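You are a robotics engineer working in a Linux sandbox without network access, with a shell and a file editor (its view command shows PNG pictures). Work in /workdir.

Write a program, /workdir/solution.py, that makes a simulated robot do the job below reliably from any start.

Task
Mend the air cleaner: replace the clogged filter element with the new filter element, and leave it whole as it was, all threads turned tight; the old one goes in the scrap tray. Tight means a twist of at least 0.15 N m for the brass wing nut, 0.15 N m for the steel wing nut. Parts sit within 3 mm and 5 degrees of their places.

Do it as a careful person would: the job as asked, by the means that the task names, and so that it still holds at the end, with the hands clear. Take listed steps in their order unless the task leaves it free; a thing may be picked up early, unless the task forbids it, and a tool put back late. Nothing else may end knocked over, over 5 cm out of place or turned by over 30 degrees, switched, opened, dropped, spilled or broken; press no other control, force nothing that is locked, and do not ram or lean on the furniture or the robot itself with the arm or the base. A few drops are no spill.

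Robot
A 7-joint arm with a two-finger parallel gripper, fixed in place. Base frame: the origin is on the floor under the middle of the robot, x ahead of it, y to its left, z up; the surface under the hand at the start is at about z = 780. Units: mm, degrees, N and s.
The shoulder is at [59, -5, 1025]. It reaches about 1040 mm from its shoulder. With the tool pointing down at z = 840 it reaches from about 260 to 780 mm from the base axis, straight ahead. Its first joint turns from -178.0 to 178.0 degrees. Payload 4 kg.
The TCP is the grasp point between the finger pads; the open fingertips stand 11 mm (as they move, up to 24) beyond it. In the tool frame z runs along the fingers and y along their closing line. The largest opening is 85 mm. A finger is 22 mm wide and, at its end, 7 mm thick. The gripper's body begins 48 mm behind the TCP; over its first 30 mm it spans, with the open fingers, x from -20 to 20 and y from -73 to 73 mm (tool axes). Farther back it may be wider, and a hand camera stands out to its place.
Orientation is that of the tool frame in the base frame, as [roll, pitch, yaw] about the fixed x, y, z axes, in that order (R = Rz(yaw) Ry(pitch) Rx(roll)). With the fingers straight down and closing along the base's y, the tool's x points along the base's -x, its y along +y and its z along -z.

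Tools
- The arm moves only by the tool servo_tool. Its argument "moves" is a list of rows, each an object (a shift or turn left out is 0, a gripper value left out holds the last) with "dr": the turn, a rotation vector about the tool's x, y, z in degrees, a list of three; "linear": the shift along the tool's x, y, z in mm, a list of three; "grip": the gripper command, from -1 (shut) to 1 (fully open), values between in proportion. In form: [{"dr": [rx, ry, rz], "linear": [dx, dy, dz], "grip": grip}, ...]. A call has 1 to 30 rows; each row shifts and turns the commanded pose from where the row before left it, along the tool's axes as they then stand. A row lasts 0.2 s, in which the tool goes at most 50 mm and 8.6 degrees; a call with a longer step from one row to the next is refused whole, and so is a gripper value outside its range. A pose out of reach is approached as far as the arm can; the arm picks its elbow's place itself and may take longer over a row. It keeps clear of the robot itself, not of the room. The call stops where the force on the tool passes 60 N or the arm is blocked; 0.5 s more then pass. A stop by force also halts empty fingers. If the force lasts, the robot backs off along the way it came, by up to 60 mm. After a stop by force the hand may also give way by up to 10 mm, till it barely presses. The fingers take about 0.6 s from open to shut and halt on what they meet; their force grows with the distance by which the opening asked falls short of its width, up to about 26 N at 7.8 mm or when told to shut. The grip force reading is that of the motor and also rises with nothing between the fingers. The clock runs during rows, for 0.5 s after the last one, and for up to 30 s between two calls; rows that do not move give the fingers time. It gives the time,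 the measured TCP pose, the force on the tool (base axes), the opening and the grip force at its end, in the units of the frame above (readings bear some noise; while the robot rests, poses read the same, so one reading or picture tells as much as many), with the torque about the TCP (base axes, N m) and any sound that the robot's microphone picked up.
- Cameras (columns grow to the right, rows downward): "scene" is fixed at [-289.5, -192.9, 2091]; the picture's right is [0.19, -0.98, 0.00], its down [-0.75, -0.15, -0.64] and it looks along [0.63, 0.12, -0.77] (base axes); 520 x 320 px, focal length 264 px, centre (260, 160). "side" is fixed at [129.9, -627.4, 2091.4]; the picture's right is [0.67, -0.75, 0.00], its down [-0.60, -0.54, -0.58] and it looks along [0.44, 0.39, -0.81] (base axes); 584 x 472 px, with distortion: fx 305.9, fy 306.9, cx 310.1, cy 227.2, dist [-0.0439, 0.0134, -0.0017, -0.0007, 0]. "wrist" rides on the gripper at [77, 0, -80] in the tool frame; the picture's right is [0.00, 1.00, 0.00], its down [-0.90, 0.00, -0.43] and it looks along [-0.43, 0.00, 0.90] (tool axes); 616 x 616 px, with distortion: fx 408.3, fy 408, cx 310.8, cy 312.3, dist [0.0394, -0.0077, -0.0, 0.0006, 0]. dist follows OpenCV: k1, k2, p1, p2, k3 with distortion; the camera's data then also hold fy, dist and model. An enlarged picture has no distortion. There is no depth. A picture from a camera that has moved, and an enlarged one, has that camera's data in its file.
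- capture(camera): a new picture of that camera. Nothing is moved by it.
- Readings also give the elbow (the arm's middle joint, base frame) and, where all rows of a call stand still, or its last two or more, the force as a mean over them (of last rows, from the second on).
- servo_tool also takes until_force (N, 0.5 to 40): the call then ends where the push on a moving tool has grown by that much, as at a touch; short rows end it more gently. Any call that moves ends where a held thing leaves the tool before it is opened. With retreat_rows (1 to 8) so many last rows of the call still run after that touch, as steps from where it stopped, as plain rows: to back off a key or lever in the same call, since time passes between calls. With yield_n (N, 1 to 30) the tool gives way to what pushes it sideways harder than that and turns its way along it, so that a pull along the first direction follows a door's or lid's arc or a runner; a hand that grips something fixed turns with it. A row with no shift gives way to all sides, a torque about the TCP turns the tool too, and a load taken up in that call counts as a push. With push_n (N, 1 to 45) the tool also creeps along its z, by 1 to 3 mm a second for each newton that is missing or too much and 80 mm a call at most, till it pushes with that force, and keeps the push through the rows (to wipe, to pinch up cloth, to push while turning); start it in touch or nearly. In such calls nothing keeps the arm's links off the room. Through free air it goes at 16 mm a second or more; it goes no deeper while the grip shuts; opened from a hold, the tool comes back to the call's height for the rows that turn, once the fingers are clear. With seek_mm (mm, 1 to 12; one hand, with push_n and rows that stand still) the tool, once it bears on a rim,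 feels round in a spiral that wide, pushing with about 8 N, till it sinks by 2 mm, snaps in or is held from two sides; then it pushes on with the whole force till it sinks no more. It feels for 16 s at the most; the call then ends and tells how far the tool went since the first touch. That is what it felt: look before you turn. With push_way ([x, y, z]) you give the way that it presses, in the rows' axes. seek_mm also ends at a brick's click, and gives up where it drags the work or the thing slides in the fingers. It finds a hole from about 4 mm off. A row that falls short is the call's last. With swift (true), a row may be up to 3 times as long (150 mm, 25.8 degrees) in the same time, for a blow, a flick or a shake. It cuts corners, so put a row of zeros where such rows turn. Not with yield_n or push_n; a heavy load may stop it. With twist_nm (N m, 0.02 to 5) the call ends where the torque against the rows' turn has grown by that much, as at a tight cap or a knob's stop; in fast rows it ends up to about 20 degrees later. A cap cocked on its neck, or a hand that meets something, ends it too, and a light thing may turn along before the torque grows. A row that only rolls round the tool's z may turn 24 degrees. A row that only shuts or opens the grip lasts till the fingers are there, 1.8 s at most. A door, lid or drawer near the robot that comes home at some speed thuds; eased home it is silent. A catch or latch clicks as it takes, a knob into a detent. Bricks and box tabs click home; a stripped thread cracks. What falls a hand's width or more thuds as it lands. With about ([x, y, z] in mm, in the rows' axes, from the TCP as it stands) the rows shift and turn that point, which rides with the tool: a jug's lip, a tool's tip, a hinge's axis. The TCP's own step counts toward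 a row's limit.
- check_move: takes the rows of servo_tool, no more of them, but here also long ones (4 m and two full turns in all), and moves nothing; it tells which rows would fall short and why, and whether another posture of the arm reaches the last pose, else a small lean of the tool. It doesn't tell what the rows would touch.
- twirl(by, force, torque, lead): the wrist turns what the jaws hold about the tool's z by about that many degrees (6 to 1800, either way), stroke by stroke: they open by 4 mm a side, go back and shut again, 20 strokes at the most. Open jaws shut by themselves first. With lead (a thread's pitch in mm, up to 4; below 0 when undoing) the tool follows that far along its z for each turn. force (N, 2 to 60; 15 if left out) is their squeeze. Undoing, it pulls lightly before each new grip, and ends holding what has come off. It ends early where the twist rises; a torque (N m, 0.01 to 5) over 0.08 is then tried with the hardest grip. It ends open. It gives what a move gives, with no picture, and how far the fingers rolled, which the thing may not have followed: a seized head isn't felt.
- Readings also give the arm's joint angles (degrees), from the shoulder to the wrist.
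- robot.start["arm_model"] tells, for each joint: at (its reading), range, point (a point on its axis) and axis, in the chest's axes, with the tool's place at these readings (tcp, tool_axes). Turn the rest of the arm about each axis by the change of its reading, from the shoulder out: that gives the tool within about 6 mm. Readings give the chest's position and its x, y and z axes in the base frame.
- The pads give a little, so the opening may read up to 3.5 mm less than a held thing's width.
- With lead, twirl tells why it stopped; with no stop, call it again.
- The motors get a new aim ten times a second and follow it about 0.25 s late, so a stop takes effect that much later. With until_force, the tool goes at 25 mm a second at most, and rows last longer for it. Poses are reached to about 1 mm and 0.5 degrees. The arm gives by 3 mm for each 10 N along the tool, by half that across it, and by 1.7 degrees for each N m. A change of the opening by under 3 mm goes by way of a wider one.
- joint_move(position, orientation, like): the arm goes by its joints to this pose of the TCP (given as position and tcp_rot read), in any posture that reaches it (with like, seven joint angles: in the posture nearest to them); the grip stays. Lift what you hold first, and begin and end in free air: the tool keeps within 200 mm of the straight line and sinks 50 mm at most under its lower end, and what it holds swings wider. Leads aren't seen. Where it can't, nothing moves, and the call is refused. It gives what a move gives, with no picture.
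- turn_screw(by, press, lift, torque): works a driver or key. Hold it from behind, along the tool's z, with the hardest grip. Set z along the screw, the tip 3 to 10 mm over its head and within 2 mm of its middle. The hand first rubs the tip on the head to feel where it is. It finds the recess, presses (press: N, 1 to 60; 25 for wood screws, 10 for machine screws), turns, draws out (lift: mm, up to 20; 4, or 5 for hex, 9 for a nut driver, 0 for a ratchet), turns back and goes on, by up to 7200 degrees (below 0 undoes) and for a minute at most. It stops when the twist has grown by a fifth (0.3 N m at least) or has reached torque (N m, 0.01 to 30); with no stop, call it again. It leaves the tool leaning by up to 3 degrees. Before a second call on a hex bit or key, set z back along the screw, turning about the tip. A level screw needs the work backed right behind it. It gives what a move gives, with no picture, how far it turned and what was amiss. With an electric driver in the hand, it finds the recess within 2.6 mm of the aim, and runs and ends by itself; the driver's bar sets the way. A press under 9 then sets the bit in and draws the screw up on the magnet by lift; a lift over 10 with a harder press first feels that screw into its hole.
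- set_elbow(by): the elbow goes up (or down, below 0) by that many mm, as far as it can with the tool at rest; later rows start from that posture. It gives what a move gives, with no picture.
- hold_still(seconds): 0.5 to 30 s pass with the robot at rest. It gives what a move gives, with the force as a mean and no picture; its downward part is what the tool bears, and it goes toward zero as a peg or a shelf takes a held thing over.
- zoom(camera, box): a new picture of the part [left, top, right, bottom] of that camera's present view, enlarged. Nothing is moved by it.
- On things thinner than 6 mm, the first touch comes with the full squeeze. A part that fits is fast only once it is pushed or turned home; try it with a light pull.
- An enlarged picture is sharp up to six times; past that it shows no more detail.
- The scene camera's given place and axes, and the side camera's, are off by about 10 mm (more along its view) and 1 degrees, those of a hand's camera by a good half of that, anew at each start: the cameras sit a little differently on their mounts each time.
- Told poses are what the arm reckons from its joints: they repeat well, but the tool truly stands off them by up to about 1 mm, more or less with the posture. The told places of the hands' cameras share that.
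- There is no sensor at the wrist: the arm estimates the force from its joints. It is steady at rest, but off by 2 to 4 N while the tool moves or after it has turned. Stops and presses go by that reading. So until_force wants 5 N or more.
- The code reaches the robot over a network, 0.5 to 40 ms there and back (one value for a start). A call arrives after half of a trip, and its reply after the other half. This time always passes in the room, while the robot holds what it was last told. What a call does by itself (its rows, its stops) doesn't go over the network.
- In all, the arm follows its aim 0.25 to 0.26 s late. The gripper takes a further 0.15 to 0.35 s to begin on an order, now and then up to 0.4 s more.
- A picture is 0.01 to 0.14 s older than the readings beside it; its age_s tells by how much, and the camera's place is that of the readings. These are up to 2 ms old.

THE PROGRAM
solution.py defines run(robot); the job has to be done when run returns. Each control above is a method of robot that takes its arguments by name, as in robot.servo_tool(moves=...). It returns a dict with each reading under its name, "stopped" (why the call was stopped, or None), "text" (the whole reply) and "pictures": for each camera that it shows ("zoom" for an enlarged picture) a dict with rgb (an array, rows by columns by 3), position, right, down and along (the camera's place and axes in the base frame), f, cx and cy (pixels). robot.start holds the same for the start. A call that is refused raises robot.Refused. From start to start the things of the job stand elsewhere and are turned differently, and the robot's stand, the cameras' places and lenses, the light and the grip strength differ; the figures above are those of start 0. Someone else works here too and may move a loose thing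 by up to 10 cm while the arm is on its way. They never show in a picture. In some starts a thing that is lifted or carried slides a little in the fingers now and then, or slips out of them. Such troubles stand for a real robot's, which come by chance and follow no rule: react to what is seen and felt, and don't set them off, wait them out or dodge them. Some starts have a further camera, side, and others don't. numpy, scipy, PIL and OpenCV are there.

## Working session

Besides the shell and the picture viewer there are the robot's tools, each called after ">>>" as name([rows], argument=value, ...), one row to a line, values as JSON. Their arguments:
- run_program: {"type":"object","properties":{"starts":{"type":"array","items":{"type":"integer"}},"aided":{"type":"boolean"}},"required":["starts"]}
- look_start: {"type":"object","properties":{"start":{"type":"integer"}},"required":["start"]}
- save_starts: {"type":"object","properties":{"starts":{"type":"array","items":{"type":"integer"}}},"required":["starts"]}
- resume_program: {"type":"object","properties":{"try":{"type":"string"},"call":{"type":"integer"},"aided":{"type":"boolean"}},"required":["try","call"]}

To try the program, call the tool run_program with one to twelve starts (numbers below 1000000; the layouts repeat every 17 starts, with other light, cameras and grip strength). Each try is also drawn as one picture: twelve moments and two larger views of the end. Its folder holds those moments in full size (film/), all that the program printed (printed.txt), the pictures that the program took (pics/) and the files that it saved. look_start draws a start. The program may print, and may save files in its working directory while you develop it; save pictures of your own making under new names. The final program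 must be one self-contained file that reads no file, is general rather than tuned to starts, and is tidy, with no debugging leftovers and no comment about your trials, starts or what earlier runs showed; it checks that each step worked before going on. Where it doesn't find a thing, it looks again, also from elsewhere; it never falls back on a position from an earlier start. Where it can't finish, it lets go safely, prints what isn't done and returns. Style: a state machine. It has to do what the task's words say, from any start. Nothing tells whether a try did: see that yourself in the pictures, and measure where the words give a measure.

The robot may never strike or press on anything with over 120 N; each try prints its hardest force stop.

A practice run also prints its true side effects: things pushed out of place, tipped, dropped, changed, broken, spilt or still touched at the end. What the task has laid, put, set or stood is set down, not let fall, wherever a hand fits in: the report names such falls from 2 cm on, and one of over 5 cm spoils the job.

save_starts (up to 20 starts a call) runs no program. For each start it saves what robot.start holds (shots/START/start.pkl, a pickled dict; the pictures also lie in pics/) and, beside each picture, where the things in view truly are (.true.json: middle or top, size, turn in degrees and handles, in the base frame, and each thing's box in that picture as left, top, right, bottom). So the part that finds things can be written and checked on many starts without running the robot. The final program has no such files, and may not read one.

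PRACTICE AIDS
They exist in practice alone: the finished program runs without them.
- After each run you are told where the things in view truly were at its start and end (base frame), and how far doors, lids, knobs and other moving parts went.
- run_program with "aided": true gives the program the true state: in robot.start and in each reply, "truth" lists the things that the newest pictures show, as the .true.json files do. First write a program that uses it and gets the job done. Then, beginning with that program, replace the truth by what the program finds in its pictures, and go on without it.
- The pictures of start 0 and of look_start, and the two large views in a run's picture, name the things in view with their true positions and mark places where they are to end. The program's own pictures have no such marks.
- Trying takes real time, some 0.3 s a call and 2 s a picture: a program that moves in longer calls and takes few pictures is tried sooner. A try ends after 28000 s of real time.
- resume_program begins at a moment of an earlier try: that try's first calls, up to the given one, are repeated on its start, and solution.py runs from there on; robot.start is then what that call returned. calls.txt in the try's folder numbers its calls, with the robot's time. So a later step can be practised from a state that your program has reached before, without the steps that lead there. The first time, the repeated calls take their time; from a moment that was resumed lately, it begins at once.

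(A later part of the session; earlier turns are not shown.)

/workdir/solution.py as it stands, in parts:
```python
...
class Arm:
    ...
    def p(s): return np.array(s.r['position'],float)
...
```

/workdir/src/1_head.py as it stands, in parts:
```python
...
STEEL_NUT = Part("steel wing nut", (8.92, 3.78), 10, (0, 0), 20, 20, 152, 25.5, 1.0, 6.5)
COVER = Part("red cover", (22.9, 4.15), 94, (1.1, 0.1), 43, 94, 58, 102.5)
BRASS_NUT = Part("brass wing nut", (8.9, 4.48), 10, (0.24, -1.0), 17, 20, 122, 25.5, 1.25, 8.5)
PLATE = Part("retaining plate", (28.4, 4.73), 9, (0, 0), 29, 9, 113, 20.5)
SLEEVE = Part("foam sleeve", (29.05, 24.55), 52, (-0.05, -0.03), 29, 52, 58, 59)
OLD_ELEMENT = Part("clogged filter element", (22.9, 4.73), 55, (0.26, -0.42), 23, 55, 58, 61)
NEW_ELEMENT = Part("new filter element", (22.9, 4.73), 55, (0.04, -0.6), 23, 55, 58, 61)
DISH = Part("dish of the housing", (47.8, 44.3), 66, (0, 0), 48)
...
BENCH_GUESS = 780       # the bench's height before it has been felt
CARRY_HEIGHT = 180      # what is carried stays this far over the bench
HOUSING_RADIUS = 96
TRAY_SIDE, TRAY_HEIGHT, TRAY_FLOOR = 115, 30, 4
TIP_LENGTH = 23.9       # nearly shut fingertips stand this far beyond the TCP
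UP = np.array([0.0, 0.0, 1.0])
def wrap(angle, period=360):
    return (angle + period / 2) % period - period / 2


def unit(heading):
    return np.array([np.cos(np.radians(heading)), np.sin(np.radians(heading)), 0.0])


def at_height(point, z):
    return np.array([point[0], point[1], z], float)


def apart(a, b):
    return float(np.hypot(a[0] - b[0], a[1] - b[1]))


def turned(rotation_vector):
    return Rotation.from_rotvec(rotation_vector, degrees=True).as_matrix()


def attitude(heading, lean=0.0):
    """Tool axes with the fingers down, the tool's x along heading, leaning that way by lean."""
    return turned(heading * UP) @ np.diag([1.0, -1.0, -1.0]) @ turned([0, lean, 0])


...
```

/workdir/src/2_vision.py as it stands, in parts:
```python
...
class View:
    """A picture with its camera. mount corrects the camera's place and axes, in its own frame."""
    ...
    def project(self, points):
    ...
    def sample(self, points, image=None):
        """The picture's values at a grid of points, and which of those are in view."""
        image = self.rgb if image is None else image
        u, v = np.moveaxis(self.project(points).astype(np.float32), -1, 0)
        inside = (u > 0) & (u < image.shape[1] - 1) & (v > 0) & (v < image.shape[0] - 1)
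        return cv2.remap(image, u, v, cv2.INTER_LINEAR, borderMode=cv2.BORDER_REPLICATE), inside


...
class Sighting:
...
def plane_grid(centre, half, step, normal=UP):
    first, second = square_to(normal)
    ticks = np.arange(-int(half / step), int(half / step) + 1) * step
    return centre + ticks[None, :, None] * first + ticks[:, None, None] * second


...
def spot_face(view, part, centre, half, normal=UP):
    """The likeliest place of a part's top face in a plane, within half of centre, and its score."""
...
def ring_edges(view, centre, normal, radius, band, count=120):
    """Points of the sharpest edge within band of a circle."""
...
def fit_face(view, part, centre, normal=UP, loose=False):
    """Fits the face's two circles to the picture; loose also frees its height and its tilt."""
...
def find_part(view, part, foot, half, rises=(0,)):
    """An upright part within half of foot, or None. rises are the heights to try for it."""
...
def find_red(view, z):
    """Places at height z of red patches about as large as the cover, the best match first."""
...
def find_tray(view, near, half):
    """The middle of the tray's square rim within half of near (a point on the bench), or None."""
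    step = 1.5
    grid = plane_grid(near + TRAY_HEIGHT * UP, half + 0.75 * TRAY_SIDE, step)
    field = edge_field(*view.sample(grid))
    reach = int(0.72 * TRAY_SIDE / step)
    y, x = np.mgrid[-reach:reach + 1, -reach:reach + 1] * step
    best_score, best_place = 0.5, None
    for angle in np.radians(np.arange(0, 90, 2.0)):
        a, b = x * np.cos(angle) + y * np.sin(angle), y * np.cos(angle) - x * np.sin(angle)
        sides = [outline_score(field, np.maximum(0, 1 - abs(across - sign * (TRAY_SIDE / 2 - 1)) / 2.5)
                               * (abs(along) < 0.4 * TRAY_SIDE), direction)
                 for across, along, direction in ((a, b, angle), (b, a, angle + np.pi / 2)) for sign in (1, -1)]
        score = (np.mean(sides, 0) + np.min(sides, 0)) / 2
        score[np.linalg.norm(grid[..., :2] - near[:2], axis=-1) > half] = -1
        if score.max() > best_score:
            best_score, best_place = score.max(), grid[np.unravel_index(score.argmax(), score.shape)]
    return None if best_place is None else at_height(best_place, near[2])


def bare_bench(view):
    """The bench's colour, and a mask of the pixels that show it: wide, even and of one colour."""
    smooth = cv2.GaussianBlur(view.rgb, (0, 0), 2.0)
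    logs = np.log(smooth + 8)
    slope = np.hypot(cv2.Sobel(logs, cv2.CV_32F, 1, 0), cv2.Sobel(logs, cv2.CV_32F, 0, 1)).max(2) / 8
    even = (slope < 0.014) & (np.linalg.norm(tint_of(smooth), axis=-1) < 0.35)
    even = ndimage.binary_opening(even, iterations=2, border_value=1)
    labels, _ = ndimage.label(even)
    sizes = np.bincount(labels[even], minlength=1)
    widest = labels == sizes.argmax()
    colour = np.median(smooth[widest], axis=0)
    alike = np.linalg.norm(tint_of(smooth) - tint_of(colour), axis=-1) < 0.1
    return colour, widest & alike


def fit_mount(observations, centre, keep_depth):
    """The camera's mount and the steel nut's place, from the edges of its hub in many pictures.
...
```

View /workdir/v/m.png

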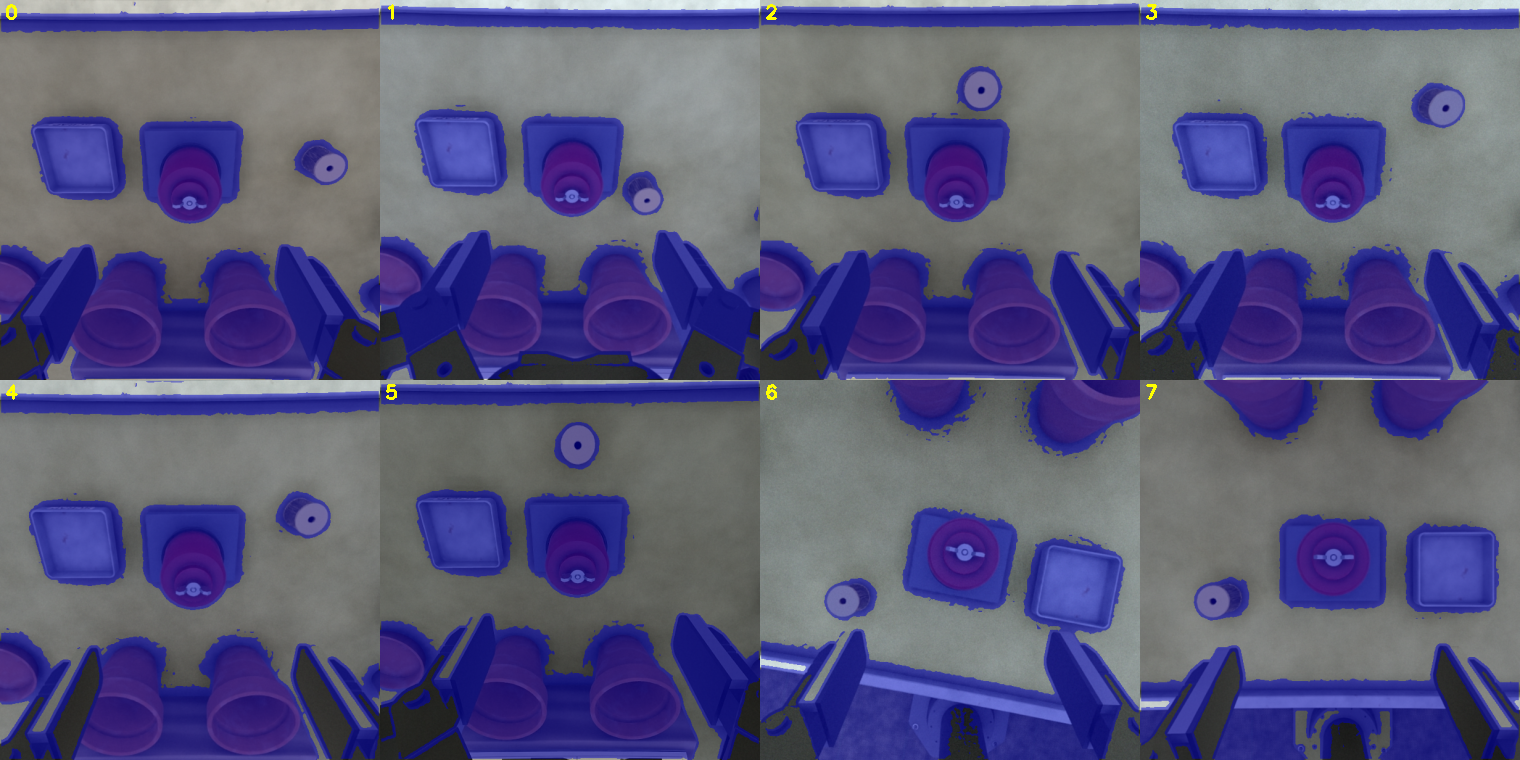

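```bash
cd /workdir/src
python - <<'E'
s=open('2_vision.py').read()
s=s.replace("even = ndimage.binary_opening(even, iterations=2, border_value=1)","even = ndimage.binary_opening(even, iterations=2)")
s=s.replace("""    step = 1.5
    grid = plane_grid(near + TRAY""","""    step = 2.0
    grid = plane_grid(near + TRAY""").replace("np.arange(0, 90, 2.0)):\n        a, b","np.arange(0, 90, 3.0)):\n        a, b").replace("(TRAY_SIDE / 2 - 1)) / 2.5)","(TRAY_SIDE / 2 - 1)) / 3.5)")
open('2_vision.py','w').write(s)
E
cat > 3_arm.py <<'E'
# ---------------------------------------------------------------- moving

class Setback(Exception):
    """A step did not work out; the job takes stock and tries again."""


class Stuck(Exception):
    """The job cannot go on."""


class Arm:
    """Moves the hand and takes its pictures. Moves start from the measured pose."""

    def __init__(self, robot):
        self.robot = robot
        self.reading = start = robot.start
        model = start["arm_model"]
        joints = np.array(model["point"], float)
        shoulder = at_height(joints[0], joints[1][2])
        self.shoulder = np.array(start["chest position"]) + shoulder @ np.array(start["chest axes"])
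        self.span = np.linalg.norm(joints[3] - joints[1]) + np.linalg.norm(joints[5] - joints[3]) - 13
        self.hand_length = np.linalg.norm(model["tcp"] - joints[5])
        self.lens = start["pictures"]["wrist"]
        self.camera_place = (self.lens["position"] - self.position) @ self.axes
        self.camera_axes = {name: self.lens[name] @ self.axes for name in ("right", "down", "along")}
        self.mount = np.zeros(6)
        self.white = np.ones(3)

    @property
    def position(self):
        return np.array(self.reading["position"], float)

    @property
    def axes(self):
        return Rotation.from_euler("xyz", self.reading["tcp_rot"], degrees=True).as_matrix()

    @property
    def heading(self):
        across = self.axes[:, 1]
        return float(np.degrees(np.arctan2(across[0], -across[1])))

    @property
    def lean(self):
        return float(np.degrees(np.arcsin(self.axes[2, 0])))

    @property
    def gap(self):
        return self.reading["finger_gap"]

    @property
    def stopped(self):
        return self.reading["stopped"]

    def bearing(self, point):
        """The direction from the shoulder to a point. The wrist is mid-range at that heading."""
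        return float(np.degrees(np.arctan2(point[1] - self.shoulder[1], point[0] - self.shoulder[0])))

    def excess(self, position, heading, lean=0.0):
        """By how much a pose lies too far out; zero or less where the arm reaches it."""
        wrist = position - self.hand_length * attitude(heading, lean)[:, 2] - self.shoulder
        return float(np.hypot(*wrist[:2]) - np.sqrt(max(self.span ** 2 - wrist[2] ** 2, 0)))

    def within_reach(self, position, heading, lean=0.0):
        return position - max(self.excess(position, heading, lean), 0) * unit(self.bearing(position))

    def send(self, rows, **options):
        """Runs rows; tells whether they ran to their end."""
        for first in range(0, len(rows), 30):
            self.reading = self.robot.servo_tool(moves=rows[first:first + 30], **options)
            if self.stopped:
                return False
        return True

    def swing_to(self, position, heading, lean):
        """Goes to a pose by the joints, into a posture with the elbow up."""
        angles = Rotation.from_matrix(attitude(heading, lean)).as_euler("xyz", degrees=True)
        self.reading = self.robot.joint_move(position=position.tolist(), orientation=angles.tolist(),
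                                             like=[self.bearing(position), 20, 0, 80, 0, 60, 0])

    def move(self, position, heading=None, lean=None, step=35.0, **options):
        """A straight move. The hand turns the way that keeps the wrist off its stops."""
        start, axes = self.position, self.axes
        heading = self.heading if heading is None else heading
        lean = self.lean if lean is None else lean
        bearings = self.bearing(start), self.bearing(position)
        turn = (wrap(bearings[1] - bearings[0]) + wrap(heading - bearings[1])
                - wrap(self.heading - bearings[0]))
        count = int(np.ceil(max(np.linalg.norm(position - start) / step,
                                np.hypot(turn, lean - self.lean) / 7.5, 1)))
        rows = []
        for share in np.arange(1, count + 1) / count:
            goal = attitude(self.heading + share * turn, self.lean + share * (lean - self.lean))
            rows.append({"linear": ((position - start) @ axes / count).tolist(),
                         "dr": Rotation.from_matrix(axes.T @ goal).as_rotvec(degrees=True).tolist()})
            axes = goal
        return self.send(rows, **options)

    def go(self, position, heading=None, lean=None, **options):
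        """A move through free air."""
        if not self.move(position, heading, lean, **options):
            raise Setback(f"a move was stopped: {self.stopped}")

    def settle(self, position, heading, lean=0.0, tolerance=0.35):
        """Corrects what is left over from a move until the hand stands at the pose."""
        for _ in range(5):
            askew = Rotation.from_matrix(self.axes.T @ attitude(heading, lean)).magnitude()
            off = position - self.position
            if np.hypot(*off[:2]) < tolerance and abs(off[2]) < 0.6 and askew < np.radians(0.3):
                return
            self.go(position, heading, lean)

    def shift_row(self, rise):
        return {"linear": (rise * UP @ self.axes).tolist()}

    def nudge(self, rise):
        """Raises or lowers the aim, whether or not the hand can follow."""
        return self.send([self.shift_row(rise), {}])

    def feel_down(self, z, force=8.0, step=4.0):
        """Lowers the hand to z at most; tells whether it met something on the way."""
        met = not self.move(at_height(self.position, z), step=step, until_force=force)
        return met

    @staticmethod
    def roll_rows(angle, step=12.0):
        """Rows that turn an upright hand anticlockwise, as seen from above."""
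        count = max(int(np.ceil(abs(angle) / step - 0.05)), 1)
        return [{"dr": [0.0, 0.0, -angle / count]}] * count

    @staticmethod
    def grip_row(gap):
        return {"grip": float(np.clip(gap / 42.5 - 1, -1, 1))}

    def set_gap(self, gap):
        self.send([self.grip_row(gap)])

    def twist(self):
        """The torque about the vertical, as a mean of a few readings at rest."""
        readings = []
        for _ in range(3):
            self.reading = self.robot.hold_still(seconds=0.5)
            readings.append(self.reading["moment"][2])
        return float(np.mean(readings))

    def look(self, centre=None, half=0.0):
        """A view from the hand's camera: whole, or enlarged to show half round centre."""
        if centre is not None:
            told = {name: self.axes @ axis for name, axis in self.camera_axes.items()}
            told["position"] = self.position + self.axes @ self.camera_place
            expected = View({**self.lens, **told}, self.mount)
            size = np.array(expected.rgb.shape[1::-1])
            corners = expected.project(centre + half * np.array([unit(a) for a in range(0, 360, 30)]))
            reach = max(np.ptp(corners, axis=0).max() / 2 + 4, size.min() / 12)
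            if reach < 0.42 * size.min():
                middle = np.clip((corners.min(0) + corners.max(0)) / 2, reach, size - reach)
                box = [int(value) for value in (*(middle - reach), *(middle + reach))]
                return View(self.robot.zoom(camera="wrist", box=box)["pictures"]["zoom"], self.mount, self.white)
        return View(self.robot.capture(camera="wrist")["pictures"]["wrist"], self.mount, self.white)


# ---------------------------------------------------------------- room on the bench

class BenchMap:
    """Where the bench is bare, and how much room the hand has there."""

    CELL = 6.0
    UNKNOWN_HEIGHT, UNKNOWN_OVERHANG = 220, 22
    # The hand as boxes in the tool frame: from x, to x, half width, underside above the TCP.
    HAND = ((-22, 22, 75, 12), (-52, 0, 45, 58), (0, 97, 22, 58), (-52, 70, 52, 105))

    def __init__(self, centre):
        self.z = centre[2]
        self.grid = plane_grid(centre, 560, self.CELL)
        self.bare = np.zeros(self.grid.shape[:2], bool)
        self.strange = np.zeros((0, 4))

    def add(self, view):
        shown, inside = view.sample(self.grid, bare_bench(view)[1].astype(np.float32))
        self.bare |= inside & (shown > 0.5)

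    def finish(self, known):
        """Takes what is neither bare nor one of the known things for something tall."""
        clear = self.bare.copy()
        for x, y, radius, _ in known:
            clear |= np.hypot(self.grid[..., 0] - x, self.grid[..., 1] - y) < radius + 30
        strange = ndimage.binary_opening(~clear, np.ones((2, 2)))
        rims = self.grid[strange & ndimage.binary_dilation(~strange)]
        self.strange = np.c_[rims[:, :2], np.tile([self.UNKNOWN_OVERHANG, self.UNKNOWN_HEIGHT], (len(rims), 1))]

    def bare_places(self, radius):
        room = ndimage.distance_transform_edt(ndimage.binary_closing(self.bare)) * self.CELL
        return self.grid[::2, ::2][room[::2, ::2] > radius]

    def hand_room(self, position, heading, lean, gap, known):
        """The least sideways distance from the hand to anything that stands high enough to meet it."""
        things = np.vstack([self.strange, known])
        offsets = things[:, :2] - position[:2]
        along, across = offsets @ unit(heading)[:2], abs(offsets @ unit(heading + 90)[:2])
        sine, cosine = np.sin(np.radians(lean)), np.cos(np.radians(lean))
        least = np.inf
        for back, front, half, under in ((-13, 13, gap / 2 + 12, -26),) + self.HAND:
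            tall = self.z + things[:, 3] > position[2] + under * cosine + back * sine - 3
            ends = back * cosine - (under + 40) * sine, front * cosine - under * sine
            outside = np.maximum(np.maximum(ends[0] - along, along - ends[1]), 0)
            room = np.hypot(outside, np.maximum(across - half, 0)) - things[:, 2]
            least = min(least, room[tall].min(initial=np.inf))
        return float(least)


E
cat > 4_job.py <<'E'
# ---------------------------------------------------------------- the job

class Place(Enum):
    STUD = auto()
    BENCH = auto()
    TRAY = auto()
    HAND = auto()
    UNKNOWN = auto()


class State(Enum):
    FIND_CLEANER = auto()
    CALIBRATE = auto()
    MAP_BENCH = auto()
    NEXT_STEP = auto()
    TAKE_OFF = auto()
    SET_DOWN = auto()
    FETCH = auto()
    FIT = auto()
    SCREW_DOWN = auto()
    TAKE_STOCK = auto()
    INSPECT = auto()
    DONE = auto()


STEPS = ((STEEL_NUT, Place.BENCH), (COVER, Place.BENCH), (BRASS_NUT, Place.BENCH), (PLATE, Place.BENCH),
         (SLEEVE, Place.BENCH), (OLD_ELEMENT, Place.TRAY), (NEW_ELEMENT, Place.STUD), (SLEEVE, Place.STUD),
         (PLATE, Place.STUD), (BRASS_NUT, Place.STUD), (COVER, Place.STUD), (STEEL_NUT, Place.STUD))
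LEANS = (0, 8, 16, 24, 32, 40)
SURVEY_LEAN = 25        # the hand's camera looks straight down at this lean
PAD_MIDDLE = 14         # the pads bear on a part about this far beyond the TCP
STROKE_GAP = 50         # the fingers pass round a nut's wings at this opening
ENOUGH_TWIST = 0.25     # well over the 0.15 N m that is asked for


def pad_pose(part, foot, heading, lean):
    """Where the TCP stands when it grips a part that stands at foot."""
    pads = foot + (part.hold - PAD_MIDDLE + 11 * np.sin(np.radians(lean))) * UP
    return pads - PAD_MIDDLE * attitude(heading, lean)[:, 2]


def open_gap(part):
    return min(part.width + 18, 85)


class Job:
    def __init__(self, robot):
        self.robot = robot
        self.arm = Arm(robot)
        self.steps = list(STEPS)
        self.bench_z = BENCH_GUESS
        self.bench = None
        self.stud = None            # where the stud's axis meets the bench
        self.tray = None
        self.place = {part: Place.STUD for part, _ in STEPS}
        self.place[NEW_ELEMENT] = Place.UNKNOWN
        self.foot = {}              # last seen places of the parts that are off the stud
        self.held = None            # top face of the held part, in the tool frame
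        self.turns = {}             # degrees that each nut took to come off
        self.tight = set()
        self.setbacks = 0

    @property
    def part(self):
        return self.steps[0][0]

    @property
    def goal(self):
        return self.steps[0][1]

    def run(self):
        state = State.FIND_CLEANER
        try:
            while state is not State.DONE:
                try:
                    state = getattr(self, state.name.lower())()
                except (Setback, self.robot.Refused) as setback:
                    state = self.after_setback(state, setback)
        except Stuck as reason:
            self.give_up(reason)

    def after_setback(self, state, setback):
        print(f"{state.name}: {setback}")
        self.setbacks += 1
        if self.setbacks > 6:
            raise Stuck(setback)
        return State.TAKE_STOCK if self.bench else State.FIND_CLEANER

    def give_up(self, reason):
        print(f"Stopped: {reason}.")
        for part, goal in self.steps:
            print(f"Not done: the {part.name} to the {goal.name.lower()}.")

    # ---- getting about

    def travel_height(self):
        """The TCP's height at which the hand, with what it holds, passes over the cleaner."""
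        hanging = max(self.arm.position[2] - self.held_face().foot[2], 24) if self.held else 24
        return self.bench_z + CARRY_HEIGHT + hanging

    def travel(self, position, heading, lean=0.0):
        """Rises clear of the things on the bench and goes across to above position."""
        arm, z = self.arm, self.travel_height()
        if arm.position[2] < z - 2:
            arm.go(arm.within_reach(at_height(arm.position, z), arm.heading, arm.lean))
        arm.go(arm.within_reach(at_height(position, max(z, position[2])), heading, lean), heading, lean)

    def survey_pose(self, point):
        """A pose from which the hand's camera looks straight down at a point, from high up."""
        heading = self.arm.bearing(point)
        position = at_height(point, self.bench_z + 320) - 36 * unit(heading)
        if apart(position, self.arm.shoulder) < 300:
            position = at_height(self.arm.shoulder, position[2]) + 300 * unit(heading)
        return self.arm.within_reach(position, heading, SURVEY_LEAN), heading, SURVEY_LEAN

    def surveys(self, point):
        """Wide views of a point and then of its surroundings."""
        out, side = unit(self.arm.bearing(point)), unit(self.arm.bearing(point) + 90)
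        for forward, sideways in ((0, 0), (0, 220), (0, -220), (-150, -110), (-150, 110), (130, 110), (130, -110)):
            self.travel(*self.survey_pose(point + forward * out + sideways * side))
            yield self.arm.look()

    def known_things(self, without=None):
        """Rows of x, y, radius and height for the things of the job."""
        things = [(*self.stud[:2], HOUSING_RADIUS, DISH.face), (*self.stud[:2], DISH.rings[0], 172),
                  (*self.tray[:2], 0.68 * TRAY_SIDE, TRAY_HEIGHT)]
        things += [(*foot[:2], part.radius, part.height) for part, foot in self.foot.items()
                   if part is not without and self.place[part] in (Place.BENCH, Place.TRAY)]
        return np.array(things)

    def seat(self, part):
        return self.stud + part.seat * UP

    def carry_pose(self, part, foot, heading, lean):
        return pad_pose(part, at_height(foot, self.bench_z + CARRY_HEIGHT), heading, lean)

    def stud_leans(self, part):
        """The leans at which the arm can lift a part off the stud; a nut must turn upright."""
        heading = self.arm.bearing(self.stud)
        leans = [lean for lean in (LEANS[:1] if part.pitch else LEANS)
                 if self.arm.excess(self.carry_pose(part, self.stud, heading, lean), heading, lean) < 6]
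        if not leans:
            raise Stuck("the air cleaner is out of reach")
        return leans

    def best_grip(self, part, foot, leans, wings=None):
        """The merit, room, heading and lean of the best way to bring the hand to a part at foot."""
        arm, known, bearing = self.arm, self.known_things(part), self.arm.bearing(foot)
        headings = bearing + np.arange(-150, 151, 15) if wings is None else (wings, wings + 180)
        choices = [(-np.inf, -np.inf, bearing, leans[0])]
        for heading in headings:
            for lean in leans:
                position = pad_pose(part, foot, heading, lean)
                turn = abs(wrap(heading - bearing))
                if turn < 160 and arm.excess(position + 50 * UP, heading, lean) < 0:
                    room = self.bench.hand_room(position, heading, lean, open_gap(part), known)
                    stretch = max(arm.excess(self.carry_pose(part, foot, heading, lean), heading, lean), 0)
                    choices.append((min(room, 25) - 0.06 * turn - 0.3 * lean - 0.3 * stretch, room, heading, lean))
        return max(choices)

    def parking_place(self, part, lean):
        """A bare place near the cleaner with room for the hand, and the heading to use there."""
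        places = self.bench.bare_places(part.radius + 12)
        out = np.linalg.norm(places[:, :2] - self.arm.shoulder[:2], axis=1)
        keep = (out > 300) & (out < 640)
        for x, y, radius, height in self.known_things(part):
            keep &= np.hypot(places[:, 0] - x, places[:, 1] - y) > radius + part.radius + 25
        for other, foot in self.foot.items():
            if other is NEW_ELEMENT and self.place[other] is Place.BENCH:
                keep &= np.linalg.norm(places[:, :2] - foot[:2], axis=1) > part.radius + 95
        if part.height > TRAY_HEIGHT:
            keep &= np.linalg.norm(places[:, :2] - self.tray[:2], axis=1) > part.radius + 105
        places = places[keep]
        cost = 0.06 * np.linalg.norm(places[:, :2] - self.stud[:2], axis=1) + 0.04 * np.maximum(out[keep] - 560, 0)
        best = (-np.inf, None, None)
        for index in np.argsort(cost):
            if 25 - cost[index] < best[0]:
                break
            merit, room, heading, _ = self.best_grip(part, places[index], [lean])
            if room > 5 and merit - cost[index] > best[0]:
                best = (merit - cost[index], places[index], heading)
        if best[1] is None:
            raise Stuck(f"there is no room on the bench for the {part.name}")
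        return at_height(best[1], self.bench_z), best[2]

    # ---- looking

    def sight(self, part, foot, half, rises=(0,)):
        view = self.arm.look(foot + part.face * UP, half + part.radius + 6)
        return find_part(view, part, foot, half, rises)

    def search(self, part, near):
        """Looks for an upright part on the bench, first round near and then further afield."""
        near = at_height(near, self.bench_z)
        for view in self.surveys(near):
            seen = find_part(view, part, at_height(view.origin, self.bench_z), 380)
            seen = seen and self.sight(part, seen.foot, 25)
            if seen:
                return seen
        return None

    def search_tray(self, near):
        for view in self.surveys(near):
            tray = find_tray(view, at_height(view.origin, self.bench_z), 300)
            if tray is not None:
                return tray
        raise Stuck("the scrap tray was not found")

    def locate_stud(self, lean):
        """Measures where the stud stands, with the camera straight above it."""
        arm = self.arm
        base = COVER if self.place[COVER] is Place.STUD else DISH
        for _ in range(3):
            heading = arm.bearing(self.stud)
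            self.travel(self.stud - attitude(heading, lean) @ arm.camera_place, heading, lean)
            view = arm.look(self.seat(base) + base.face * UP, base.rings[0] + 14)
            seen = find_part(view, base, self.seat(base), 12)
            if seen:
                tip = find_part(view, STUD, at_height(seen.centre, self.bench_z), 2.5)
                self.stud = at_height((tip or seen).centre, self.bench_z)
                return
            seen = find_part(arm.look(), base, self.seat(base), 130)
            if seen:
                self.stud = at_height(seen.centre, self.bench_z)
        raise Setback("the stud was not found")

    # ---- holding

    def held_face(self):
        """The top face of the held part as it stands now, in the base frame."""
        axes = self.arm.axes
        return Sighting(self.held.part, self.arm.position + axes @ self.held.centre, axes @ self.held.normal, 1.0)

    def note_held(self, seen):
        axes = self.arm.axes
        self.held = Sighting(seen.part, (seen.centre - self.arm.position) @ axes, seen.normal @ axes, seen.support)

    def gripping(self, part):
        return -4.5 < self.arm.gap - part.width < 3

    def take(self, part, foot):
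        """Shuts the fingers on a part that stands at foot and notes how it sits in them."""
        self.arm.set_gap(0)
        if not self.gripping(part):
            gap = self.arm.gap
            self.arm.set_gap(open_gap(part))
            raise Setback(f"the fingers shut to {gap:.0f} mm on the {part.name}")
        self.note_held(self.sight(part, foot, 4) or Sighting(part, foot + part.face * UP, UP, 0.0))

    def check_held(self):
        """Makes sure that the part is still in the hand, and follows it if it has slid."""
        part, expected = self.held.part, self.held_face()
        if not self.gripping(part):
            raise Setback(f"the {part.name} has left the hand")
        view = self.arm.look(expected.centre, part.radius + 12)
        seen = fit_face(view, part, expected.centre, expected.normal)
        if seen.support > 0.8 * self.held.support and np.linalg.norm(seen.centre - expected.centre) < 0.5:
            return
        across = self.arm.axes[:, 1]
        tries = [(*spot_face(view, part, expected.centre - drop * UP, 12, normal), normal)
                 for drop in (-3, 0, 3, 6, 10)
                 for normal in (turned(tilt * across) @ expected.normal for tilt in (-24, -12, 0, 12, 24))]
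        centre, _, normal = max(tries, key=lambda found: found[1])
        seen = fit_face(view, part, centre, normal, loose=True)
        if seen.support < 0.35:
            raise Setback(f"the {part.name} is not seen in the hand")
        self.note_held(seen)

    def upright_lean(self):
        """The lean of the hand at which the held part stands upright."""
        return float(np.degrees(np.arctan2(self.held.normal[0], -self.held.normal[2])))

    def holding_pose(self, foot, heading):
        """The pose of the hand that stands the held part at foot."""
        lean = self.upright_lean()
        return foot + self.held.part.face * UP - attitude(heading, lean) @ self.held.centre, heading, lean

    def let_go(self, place):
        part = self.held.part
        self.arm.set_gap(open_gap(part))
        self.held, self.place[part] = None, place

    def close_in(self, part, foot, heading, lean):
        """Hovers over a part, looks at it closely and lowers the open fingers round it."""
        arm = self.arm
        hover = pad_pose(part, foot, heading, lean) + 42 * UP
        arm.set_gap(min(part.width + 30, 85))
        self.travel(hover, heading, lean)
        arm.go(hover, heading, lean, step=5, until_force=12)
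        seen = self.sight(part, foot, 10)
        if seen is None:
            raise Setback(f"the {part.name} is not where it was")
        if part.pitch:
            heading += wrap(seen.wings - heading, 180)
        position = pad_pose(part, seen.foot, heading, lean)
        arm.set_gap(open_gap(part))
        arm.go(at_height(position, hover[2] - 15), heading, lean)
        arm.go(position + 1.5 * UP, heading, lean, step=5, until_force=10)
        arm.settle(position, heading, lean)
        return seen

    def lift(self):
        """Draws the held part straight up, gently while it may still catch on something."""
        arm, part = self.arm, self.held.part
        self.place[part] = Place.HAND
        self.tight.discard(part)
        clear = min(arm.position[2] + 20, self.travel_height())
        arm.go(at_height(arm.position, clear), step=5, until_force=18)
        arm.go(arm.within_reach(at_height(arm.position, self.travel_height()), arm.heading, arm.lean), step=15)
        self.check_held()

    # ---- the nuts

    def comes_free(self):
        """Pulls lightly at the held nut; tells whether it follows, and stays raised if it does."""
        arm = self.arm
        before = arm.position[2]
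        arm.nudge(3.5)
        if arm.position[2] - before > 2.2:
            return True
        arm.nudge(-3.5)
        return False

    def regrip(self, part, rise, turn):
        """Opens, turns the hand round the nut and grips it again at rise over its seat."""
        arm = self.arm
        heading = arm.heading + turn
        arm.send([arm.grip_row(STROKE_GAP), arm.shift_row(1.5)] + arm.roll_rows(turn))
        arm.settle(pad_pose(part, self.seat(part) + rise * UP, heading, 0), heading, tolerance=0.6)
        arm.set_gap(0)
        if not self.gripping(part):
            gap = arm.gap
            arm.set_gap(STROKE_GAP)
            raise Setback(f"the fingers shut to {gap:.0f} mm on the {part.name}")

    def unscrew(self, part):
        """Turns a gripped nut anticlockwise by half turns until it comes off its thread."""
        arm = self.arm
        end = arm.bearing(self.stud) + 90
        total = 0.0
        while total < 3 * 360 * part.thread / part.pitch:
            stroke = (end - arm.heading) % 360
            if not arm.send(arm.roll_rows(stroke)):
                raise Setback(f"turning the {part.name} was stopped: {arm.stopped}")
            total += stroke
            if self.comes_free():
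                self.turns[part] = total
                return
            self.regrip(part, min(total / 360 * part.pitch, part.thread), -180)
        raise Stuck(f"the {part.name} does not come off")

    # ---- states

    def find_cleaner(self):
        """Finds the red cover in the first pictures, or else by looking round, and then its nut."""
        arm = self.arm
        z = self.bench_z + COVER.seat + 0.6 * COVER.height
        pictures = self.robot.start["pictures"]
        leads = [place for name in ("wrist", "side", "scene") if name in pictures
                 for place in find_red(View(pictures[name]), z) if 250 < apart(place, arm.shoulder) < 850]
        leads += [arm.shoulder + 550 * unit(bearing) for bearing in (0, -35, -70, -105, 35, 70, 105)]
        arm.set_gap(85)
        if arm.position[2] < self.bench_z + 300:
            arm.go(at_height(arm.position, self.bench_z + 300))
        for lead in leads:
            arm.swing_to(*self.survey_pose(lead))
            for place in find_red(arm.look(), z)[:2]:
                if apart(place, arm.shoulder) > 850:
                    continue
                if apart(place, lead) > 40:
                    arm.go(*self.survey_pose(place))
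                colour, _ = bare_bench(View(arm.look().picture))
                arm.white = colour / colour.mean()
                seat = at_height(place, self.bench_z + STEEL_NUT.seat)
                seen = self.sight(STEEL_NUT, seat, 40, range(-24, 25, 8))
                if seen:
                    self.stud = at_height(seen.centre, self.bench_z)
                    return State.CALIBRATE
        raise Stuck("the air cleaner was not found")

    def calibrate(self):
        """Finds how the hand's camera really sits, from views of the steel nut and a touch on the cover."""
        arm, nut = self.arm, STEEL_NUT
        bearing = arm.bearing(self.stud)
        centre = self.seat(nut) + nut.face * UP
        observations = []

        def observe(turn, back, aside, height):
            heading = bearing + turn
            position = centre + height * UP - back * unit(heading) + aside * unit(heading + 90)
            arm.go(arm.within_reach(position, heading), heading, 0)
            view = arm.look(centre, 38)
            seen = find_part(view, nut, centre - nut.face * UP, 22, range(-18, 19, 6))
            if seen:
                edges = ring_edges(view, seen.centre, UP, nut.rings[0], 1.2)
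                observations.append((view.picture, view.project(edges)))
            return seen

        for pose in ((0, 77, 0, 130), (0, 77, 60, 70), (0, 77, -60, 70), (-80, 10, 0, 70), (80, 10, 0, 70)):
            observe(*pose)
        if len(observations) < 4:
            raise Setback("the steel nut was seen too seldom")
        arm.mount, centre, _ = fit_mount(observations, centre, keep_depth=True)
        seen = observe(0, 10, 0, 65)
        if seen is None:
            raise Setback("the steel nut was lost from view")
        heading = bearing + wrap(seen.wings - bearing + 45, 180) - 45
        arm.set_gap(26)
        arm.go(centre + 45 * UP, heading, 0)
        arm.settle(centre + 45 * UP, heading)
        if not arm.feel_down(centre[2] - 10, force=7, step=2):
            raise Setback("the cover was not felt")
        self.bench_z = arm.position[2] - TIP_LENGTH - nut.seat
        centre = at_height(centre, self.bench_z + nut.seat + nut.face)
        arm.go(centre + 45 * UP)
        arm.set_gap(60)
        arm.mount, centre, _ = fit_mount(observations, centre, keep_depth=False)
        for pose in ((-90, 0, 0, 42), (0, 77, 0, 42), (90, 0, 0, 42), (0, 0, 0, 42)):
            observe(*pose)
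        arm.mount, centre, misfit = fit_mount(observations, centre, keep_depth=False)
        if misfit > 0.4:
            raise Setback("the views of the steel nut disagree")
        self.stud = at_height(centre, self.bench_z)
        return State.MAP_BENCH

    def map_bench(self):
        """Finds the tray, the new element and the bare parts of the bench."""
        bench = BenchMap(self.stud)
        self.arm.set_gap(85)
        for count, view in enumerate(self.surveys(self.stud), 1):
            bench.add(view)
            below = at_height(view.origin, self.bench_z)
            if self.tray is None:
                self.tray = find_tray(view, below, 300)
            if NEW_ELEMENT not in self.foot:
                seen = find_part(view, NEW_ELEMENT, below, 380)
                if seen:
                    self.foot[NEW_ELEMENT], self.place[NEW_ELEMENT] = seen.foot, Place.BENCH
            if count >= 3 and self.tray is not None and NEW_ELEMENT in self.foot:
                bench.finish(self.known_things())
                self.bench = bench
                return State.NEXT_STEP
        raise Stuck("the scrap tray was not found" if self.tray is None else "the new element was not found")

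    def next_step(self):
        while self.steps and self.place[self.part] is self.goal and (
                self.goal is not Place.STUD or not self.part.pitch or self.part in self.tight):
            self.steps.pop(0)
            self.setbacks = 0
        if not self.steps:
            return State.INSPECT
        if self.place[self.part] is Place.HAND:
            return State.FIT if self.goal is Place.STUD else State.SET_DOWN
        if self.place[self.part] is Place.STUD:
            return State.SCREW_DOWN if self.goal is Place.STUD else State.TAKE_OFF
        return State.FETCH

    def take_off(self):
        """Grips the topmost part on the stud, unscrews it if it is a nut, and lifts it off."""
        arm, part = self.arm, self.part
        lean, heading = self.stud_leans(part)[0], arm.bearing(self.stud)
        if part.pitch:
            self.travel(self.stud - 40 * unit(heading), heading)
            seen = self.sight(part, self.seat(part), 10)
            if seen is None:
                raise Setback(f"the {part.name} is not seen on the stud")
            heading += wrap(seen.wings - heading + 45, 180) - 45
        seen = self.close_in(part, self.seat(part), heading, lean)
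        if part.pitch:
            self.stud = at_height(seen.centre, self.bench_z)
        self.take(part, seen.foot)
        if part.pitch:
            self.unscrew(part)
        self.lift()
        return State.NEXT_STEP

    def set_down(self):
        """Sets the held part down in the tray or on a bare place of the bench."""
        arm, part = self.arm, self.held.part
        if self.goal is Place.TRAY:
            self.tray = self.search_tray(self.tray)
            foot, place = self.tray + TRAY_FLOOR * UP, Place.TRAY
            heading = self.best_grip(part, foot, [self.upright_lean()])[2]
        else:
            (foot, heading), place = self.parking_place(part, self.upright_lean()), Place.BENCH
        self.travel(*self.holding_pose(foot, heading))
        self.check_held()
        arm.go(*self.holding_pose(foot + 60 * UP, heading), step=20)
        arm.go(*self.holding_pose(foot + 10 * UP, heading), step=5, until_force=10)
        if not arm.feel_down(arm.position[2] - 18, force=6, step=2):
            raise Setback(f"the {part.name} met nothing to stand on")
        self.foot[part] = foot
        self.let_go(place)
        arm.go(arm.position + 45 * UP, step=15)
        seen = self.sight(part, foot, 12)
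        if seen is None:
            raise Setback(f"the {part.name} does not stand where it was set")
        self.foot[part] = seen.foot
        return State.NEXT_STEP

    def fetch(self):
        """Finds a part on the bench and picks it up."""
        arm, part = self.arm, self.part
        foot = self.foot[part]
        heading = arm.bearing(foot)
        self.travel(foot - 90 * unit(heading), heading, 0)
        seen = self.sight(part, foot, 30) or self.search(part, foot)
        if seen is None:
            raise Stuck(f"the {part.name} was not found")
        self.foot[part], self.place[part] = seen.foot, Place.BENCH
        _, room, heading, lean = self.best_grip(part, seen.foot, self.stud_leans(part),
                                                seen.wings if part.pitch else None)
        if room < -10:
            raise Stuck(f"the hand cannot get at the {part.name}")
        seen = self.close_in(part, seen.foot, heading, lean)
        self.take(part, seen.foot)
        self.lift()
        return State.NEXT_STEP

    def fit(self):
        """Lowers the held part over the stud on to its seat, or a nut on to its thread."""
        arm, part = self.arm, self.held.part
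        self.locate_stud(self.upright_lean())
        heading = arm.bearing(self.stud) + (90 if part.pitch else 0)
        self.travel(*self.holding_pose(self.stud, heading))
        self.check_held()
        entry = max(STUD.face + 3 - part.face if part.face > 50 else STUD.face + 3, part.seat + 14)
        if part is COVER:
            entry = part.seat + 16
        for height in (STUD.face + 3, entry):
            pose = self.holding_pose(self.stud + height * UP, heading)
            arm.go(*pose, step=5, until_force=10)
            arm.settle(*pose)
        rest = self.seat(part) + part.thread * UP
        met = arm.feel_down(self.holding_pose(rest - 8 * UP, heading)[0][2], force=9, step=3)
        high = self.held_face().foot[2] - rest[2]
        if not met or high > 3:
            raise Setback(f"the {part.name} stops {high:.1f} mm over its seat")
        if part.pitch:
            return State.SCREW_DOWN
        self.let_go(Place.STUD)
        arm.go(arm.position + 45 * UP, step=15)
        if self.sight(part, self.seat(part), 3) is None:
            raise Setback(f"the {part.name} is not seen on its seat")
        return State.NEXT_STEP

    def screw_down(self):
        """Runs the nut down its thread by half turns, then tightens it in small steps."""
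        arm, part = self.arm, self.part
        end = arm.bearing(self.stud) - 90
        rise = self.held_face().foot[2] - self.seat(part)[2]
        self.held, self.place[part] = None, Place.STUD
        for _ in range(6):
            arm.send(arm.roll_rows(-180))
            arm.move(pad_pose(part, self.seat(part) + rise * UP, end, 0))
            if not self.comes_free():
                break
            arm.nudge(-3.5)
            self.regrip(part, rise, 180)
            arm.nudge(-3)
        else:
            raise Setback(f"the {part.name} does not catch its thread")
        left = self.turns[part] - 180
        for _ in range(40):
            self.regrip(part, max(left, 0) / 360 * part.pitch, 180)
            free_gap = max(arm.gap, part.width - 0.3)
            for stroke in [180] if left > 540 else [20] * 9:
                whole = arm.send(arm.roll_rows(-stroke, 10), twist_nm=0.5)
                left -= stroke
                if not whole or arm.gap > free_gap + 0.7:
                    held = arm.twist()
                    arm.set_gap(STROKE_GAP)
                    if held - arm.twist() > ENOUGH_TWIST:
                        self.tight.add(part)
                        arm.go(arm.position + 45 * UP, step=15)
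                        return State.NEXT_STEP
                    arm.set_gap(0)
        raise Stuck(f"the {part.name} does not get tight")

    def take_stock(self):
        raise Stuck("setback")

    def inspect(self):
        self.travel(*self.survey_pose(self.stud))
        print("Done.")
        return State.DONE


def run(robot):
    Job(robot).run()
E
cat > 9_dev.py <<'E'


# ---- DEV ONLY
import traceback, time as _time
_LOG = open('log.txt', 'w')
def L(*a):
    print(*a, file=_LOG, flush=True)
np.set_printoptions(precision=2, suppress=True, linewidth=200)
_KEYS = ('steel', 'cover', 'brass', 'plate', 'sleeve', 'clogged', 'new f', 'housing', 'tray')
class Spy:
    def __init__(s, robot):
        s._r = robot; s.start = robot.start; s.Refused = robot.Refused; s.n = 0; s.pics = 0; s.T = {}
    def __getattr__(s, name):
        def call(**k):
            s.n += 1
            r = getattr(s._r, name)(**k)
            if name in ('zoom', 'capture'):
                s.pics += 1
                L(f'#{s.n} {name} pic{s.pics}', k.get('box', ''))
            else:
                m = k.get('moves', [])
                d = ''
                if m:
                    d = 'n%d lin%s dr%s' % (len(m), np.sum([x.get('linear', [0, 0, 0]) for x in m], 0).round(1).tolist(), np.sum([x.get('dr', [0, 0, 0]) for x in m], 0).round(1).tolist())
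                    g = [round((x['grip'] + 1) * 42.5) for x in m if 'grip' in x]
                    d += f' g{g}' if g else ''
                o = {a: b for a, b in k.items() if a != 'moves'}
                extra = [l for l in r['text'].split('\n') if not l.startswith(('time', 'position', 'tcp_rot', 'wrist_force', 'moment', 'finger_', 'joint', 'elbow', 'chest', 'mean force'))]
                L(f"#{s.n} {name[:5]} t{r['time']:.0f} {d} {o or ''} p{r['position']} r{r['tcp_rot']} F{r['wrist_force']} Mz{r['moment'][2]} gap{r['finger_gap']} J3,7 {r['joint angles'][2]:.0f},{r['joint angles'][6]:.0f}", ('STOP[%s]' % r['stopped']) if r['stopped'] else '', ' | '.join(extra))
            for t in r.get('truth', []) or []:
                if any(q in t['name'] for q in _KEYS) and 'centre' in t:
                    v = (t['centre'][:2], t['foot_top_z'][0], t['yaw'], t['tilt'])
                    if s.T.get(t['name']) != v:
                        s.T[t['name']] = v; L('      TRUE', t['name'], *v)
            return r
        return call
def _wrap(owner, name, fmt):
    f = owner[name] if isinstance(owner, dict) else getattr(owner, name)
    def g(*a, **k):
        r = f(*a, **k)
        L('   ', name, fmt(r, *a, **k))
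        return r
    if isinstance(owner, dict): owner[name] = g
    else: setattr(owner, name, g)
_S = lambda s: s and f'{s.part.name} foot{s.foot} tilt{s.tilt:.1f} sup{s.support:.2f} w{s.wings:.0f}'
_wrap(globals(), 'find_part', lambda r, v, p, *a, **k: _S(r) or p.name + ' NONE')
_wrap(globals(), 'fit_mount', lambda r, *a, **k: r)
_wrap(globals(), 'find_tray', lambda r, *a, **k: r)
_wrap(Job, 'note_held', lambda r, j, s: f'{j.held.centre} n{j.held.normal} sup{s.support:.2f} lean{j.upright_lean():.1f}')
_wrap(Job, 'parking_place', lambda r, *a: r)
_wrap(Arm, 'twist', lambda r, *a: round(r, 2))
for _st in State:
    if hasattr(Job, _st.name.lower()):
        def _mk(f, n):
            def g(self):
                if n != 'NEXT_STEP': L('==', n, self.steps[0][0].name if self.steps else '', 'bench', round(self.bench_z, 1), 'stud', self.stud)
                try: return f(self)
                except Exception as e:
                    L('!!', type(e).__name__, e); raise
            return g
        setattr(Job, _st.name.lower(), _mk(getattr(Job, _st.name.lower()), _st.name))
def run(robot):
    spy = Spy(robot)
    try: Job(spy).run()
    except Exception:
        L(traceback.format_exc()); print(traceback.format_exc()[-900:])
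    print('calls', spy.n, 'pics', spy.pics, 'cpu', round(_time.process_time()))
E
cd ..; cat > mk.sh <<'E'
cd /workdir
cat src/1_head.py src/2_vision.py src/3_arm.py src/4_job.py > final.py
if [ "$1" = final ]; then cp final.py solution.py; else cat final.py src/9_dev.py > solution.py; fi
python -m py_compile solution.py && wc -l final.py
E
sh mk.sh
```

```text
1142 final.py
```

>>> run_program(starts=[0], aided=true)

```text
start 0: the program ran to its end; ended at 727 s after 501 calls; force stops 0; side effects: air plate is still touched; picture: runs/015_start0/film.png
truly, at the start (base frame, mm): new filter element middle [504.0, -196.0, 807.0], turned -98.0 degrees; red cover middle [354.0, -353.0, 885.0], turned -135.0 degrees; steel wing nut middle [354.0, -353.0, 942.0], turned -135.0 degrees; air scrap top [212.0, -481.0, 784.0], turned -135.0 degrees; pot of mint middle [585.0, 14.0, 871.0], turned -129.0 degrees; air cleaner housing middle [354.0, -353.0, 861.0], turned -135.0 degrees
truly, at the end (base frame, mm): new filter element middle [354.0, -354.0, 865.0], turned -125.0 degrees; foam sleeve middle [355.0, -354.0, 864.0], turned -134.0 degrees; white retaining plate middle [354.0, -354.0, 904.0], turned -134.0 degrees; red cover middle [613.0, -288.0, 827.0], turned -112.0 degrees; steel wing nut middle [508.0, -323.0, 790.0], turned -7.0 degrees; clogged filter element middle [228.0, -477.0, 811.0], turned -155.0 degrees; air scrap top [212.0, -481.0, 784.0], turned -135.0 degrees; air cleaner housing middle [354.0, -354.0, 861.0], turned -135.0 degrees; scrap tray middle [212.0, -481.0, 795.0], turned -135.0 degrees; clay plant pot middle [615.0, -474.0, 850.0], turned -135.0 degrees; clay plant pot middle [453.0, -636.0, 850.0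], turned -135.0 degrees; pot of mint middle [729.0, -131.0, 870.0], turned -159.0 degrees; pot of mint middle [585.0, 14.0, 871.0], turned -129.0 degrees
FIT: the retaining plate stops 5.5 mm over its seat
Stopped: setback.
Not done: the retaining plate to the stud.
Not done: the brass wing nut to the stud.
Not done: the red cover to the stud.
Not done: the steel wing nut to the stud.
calls 501 pics 69 cpu 24
```

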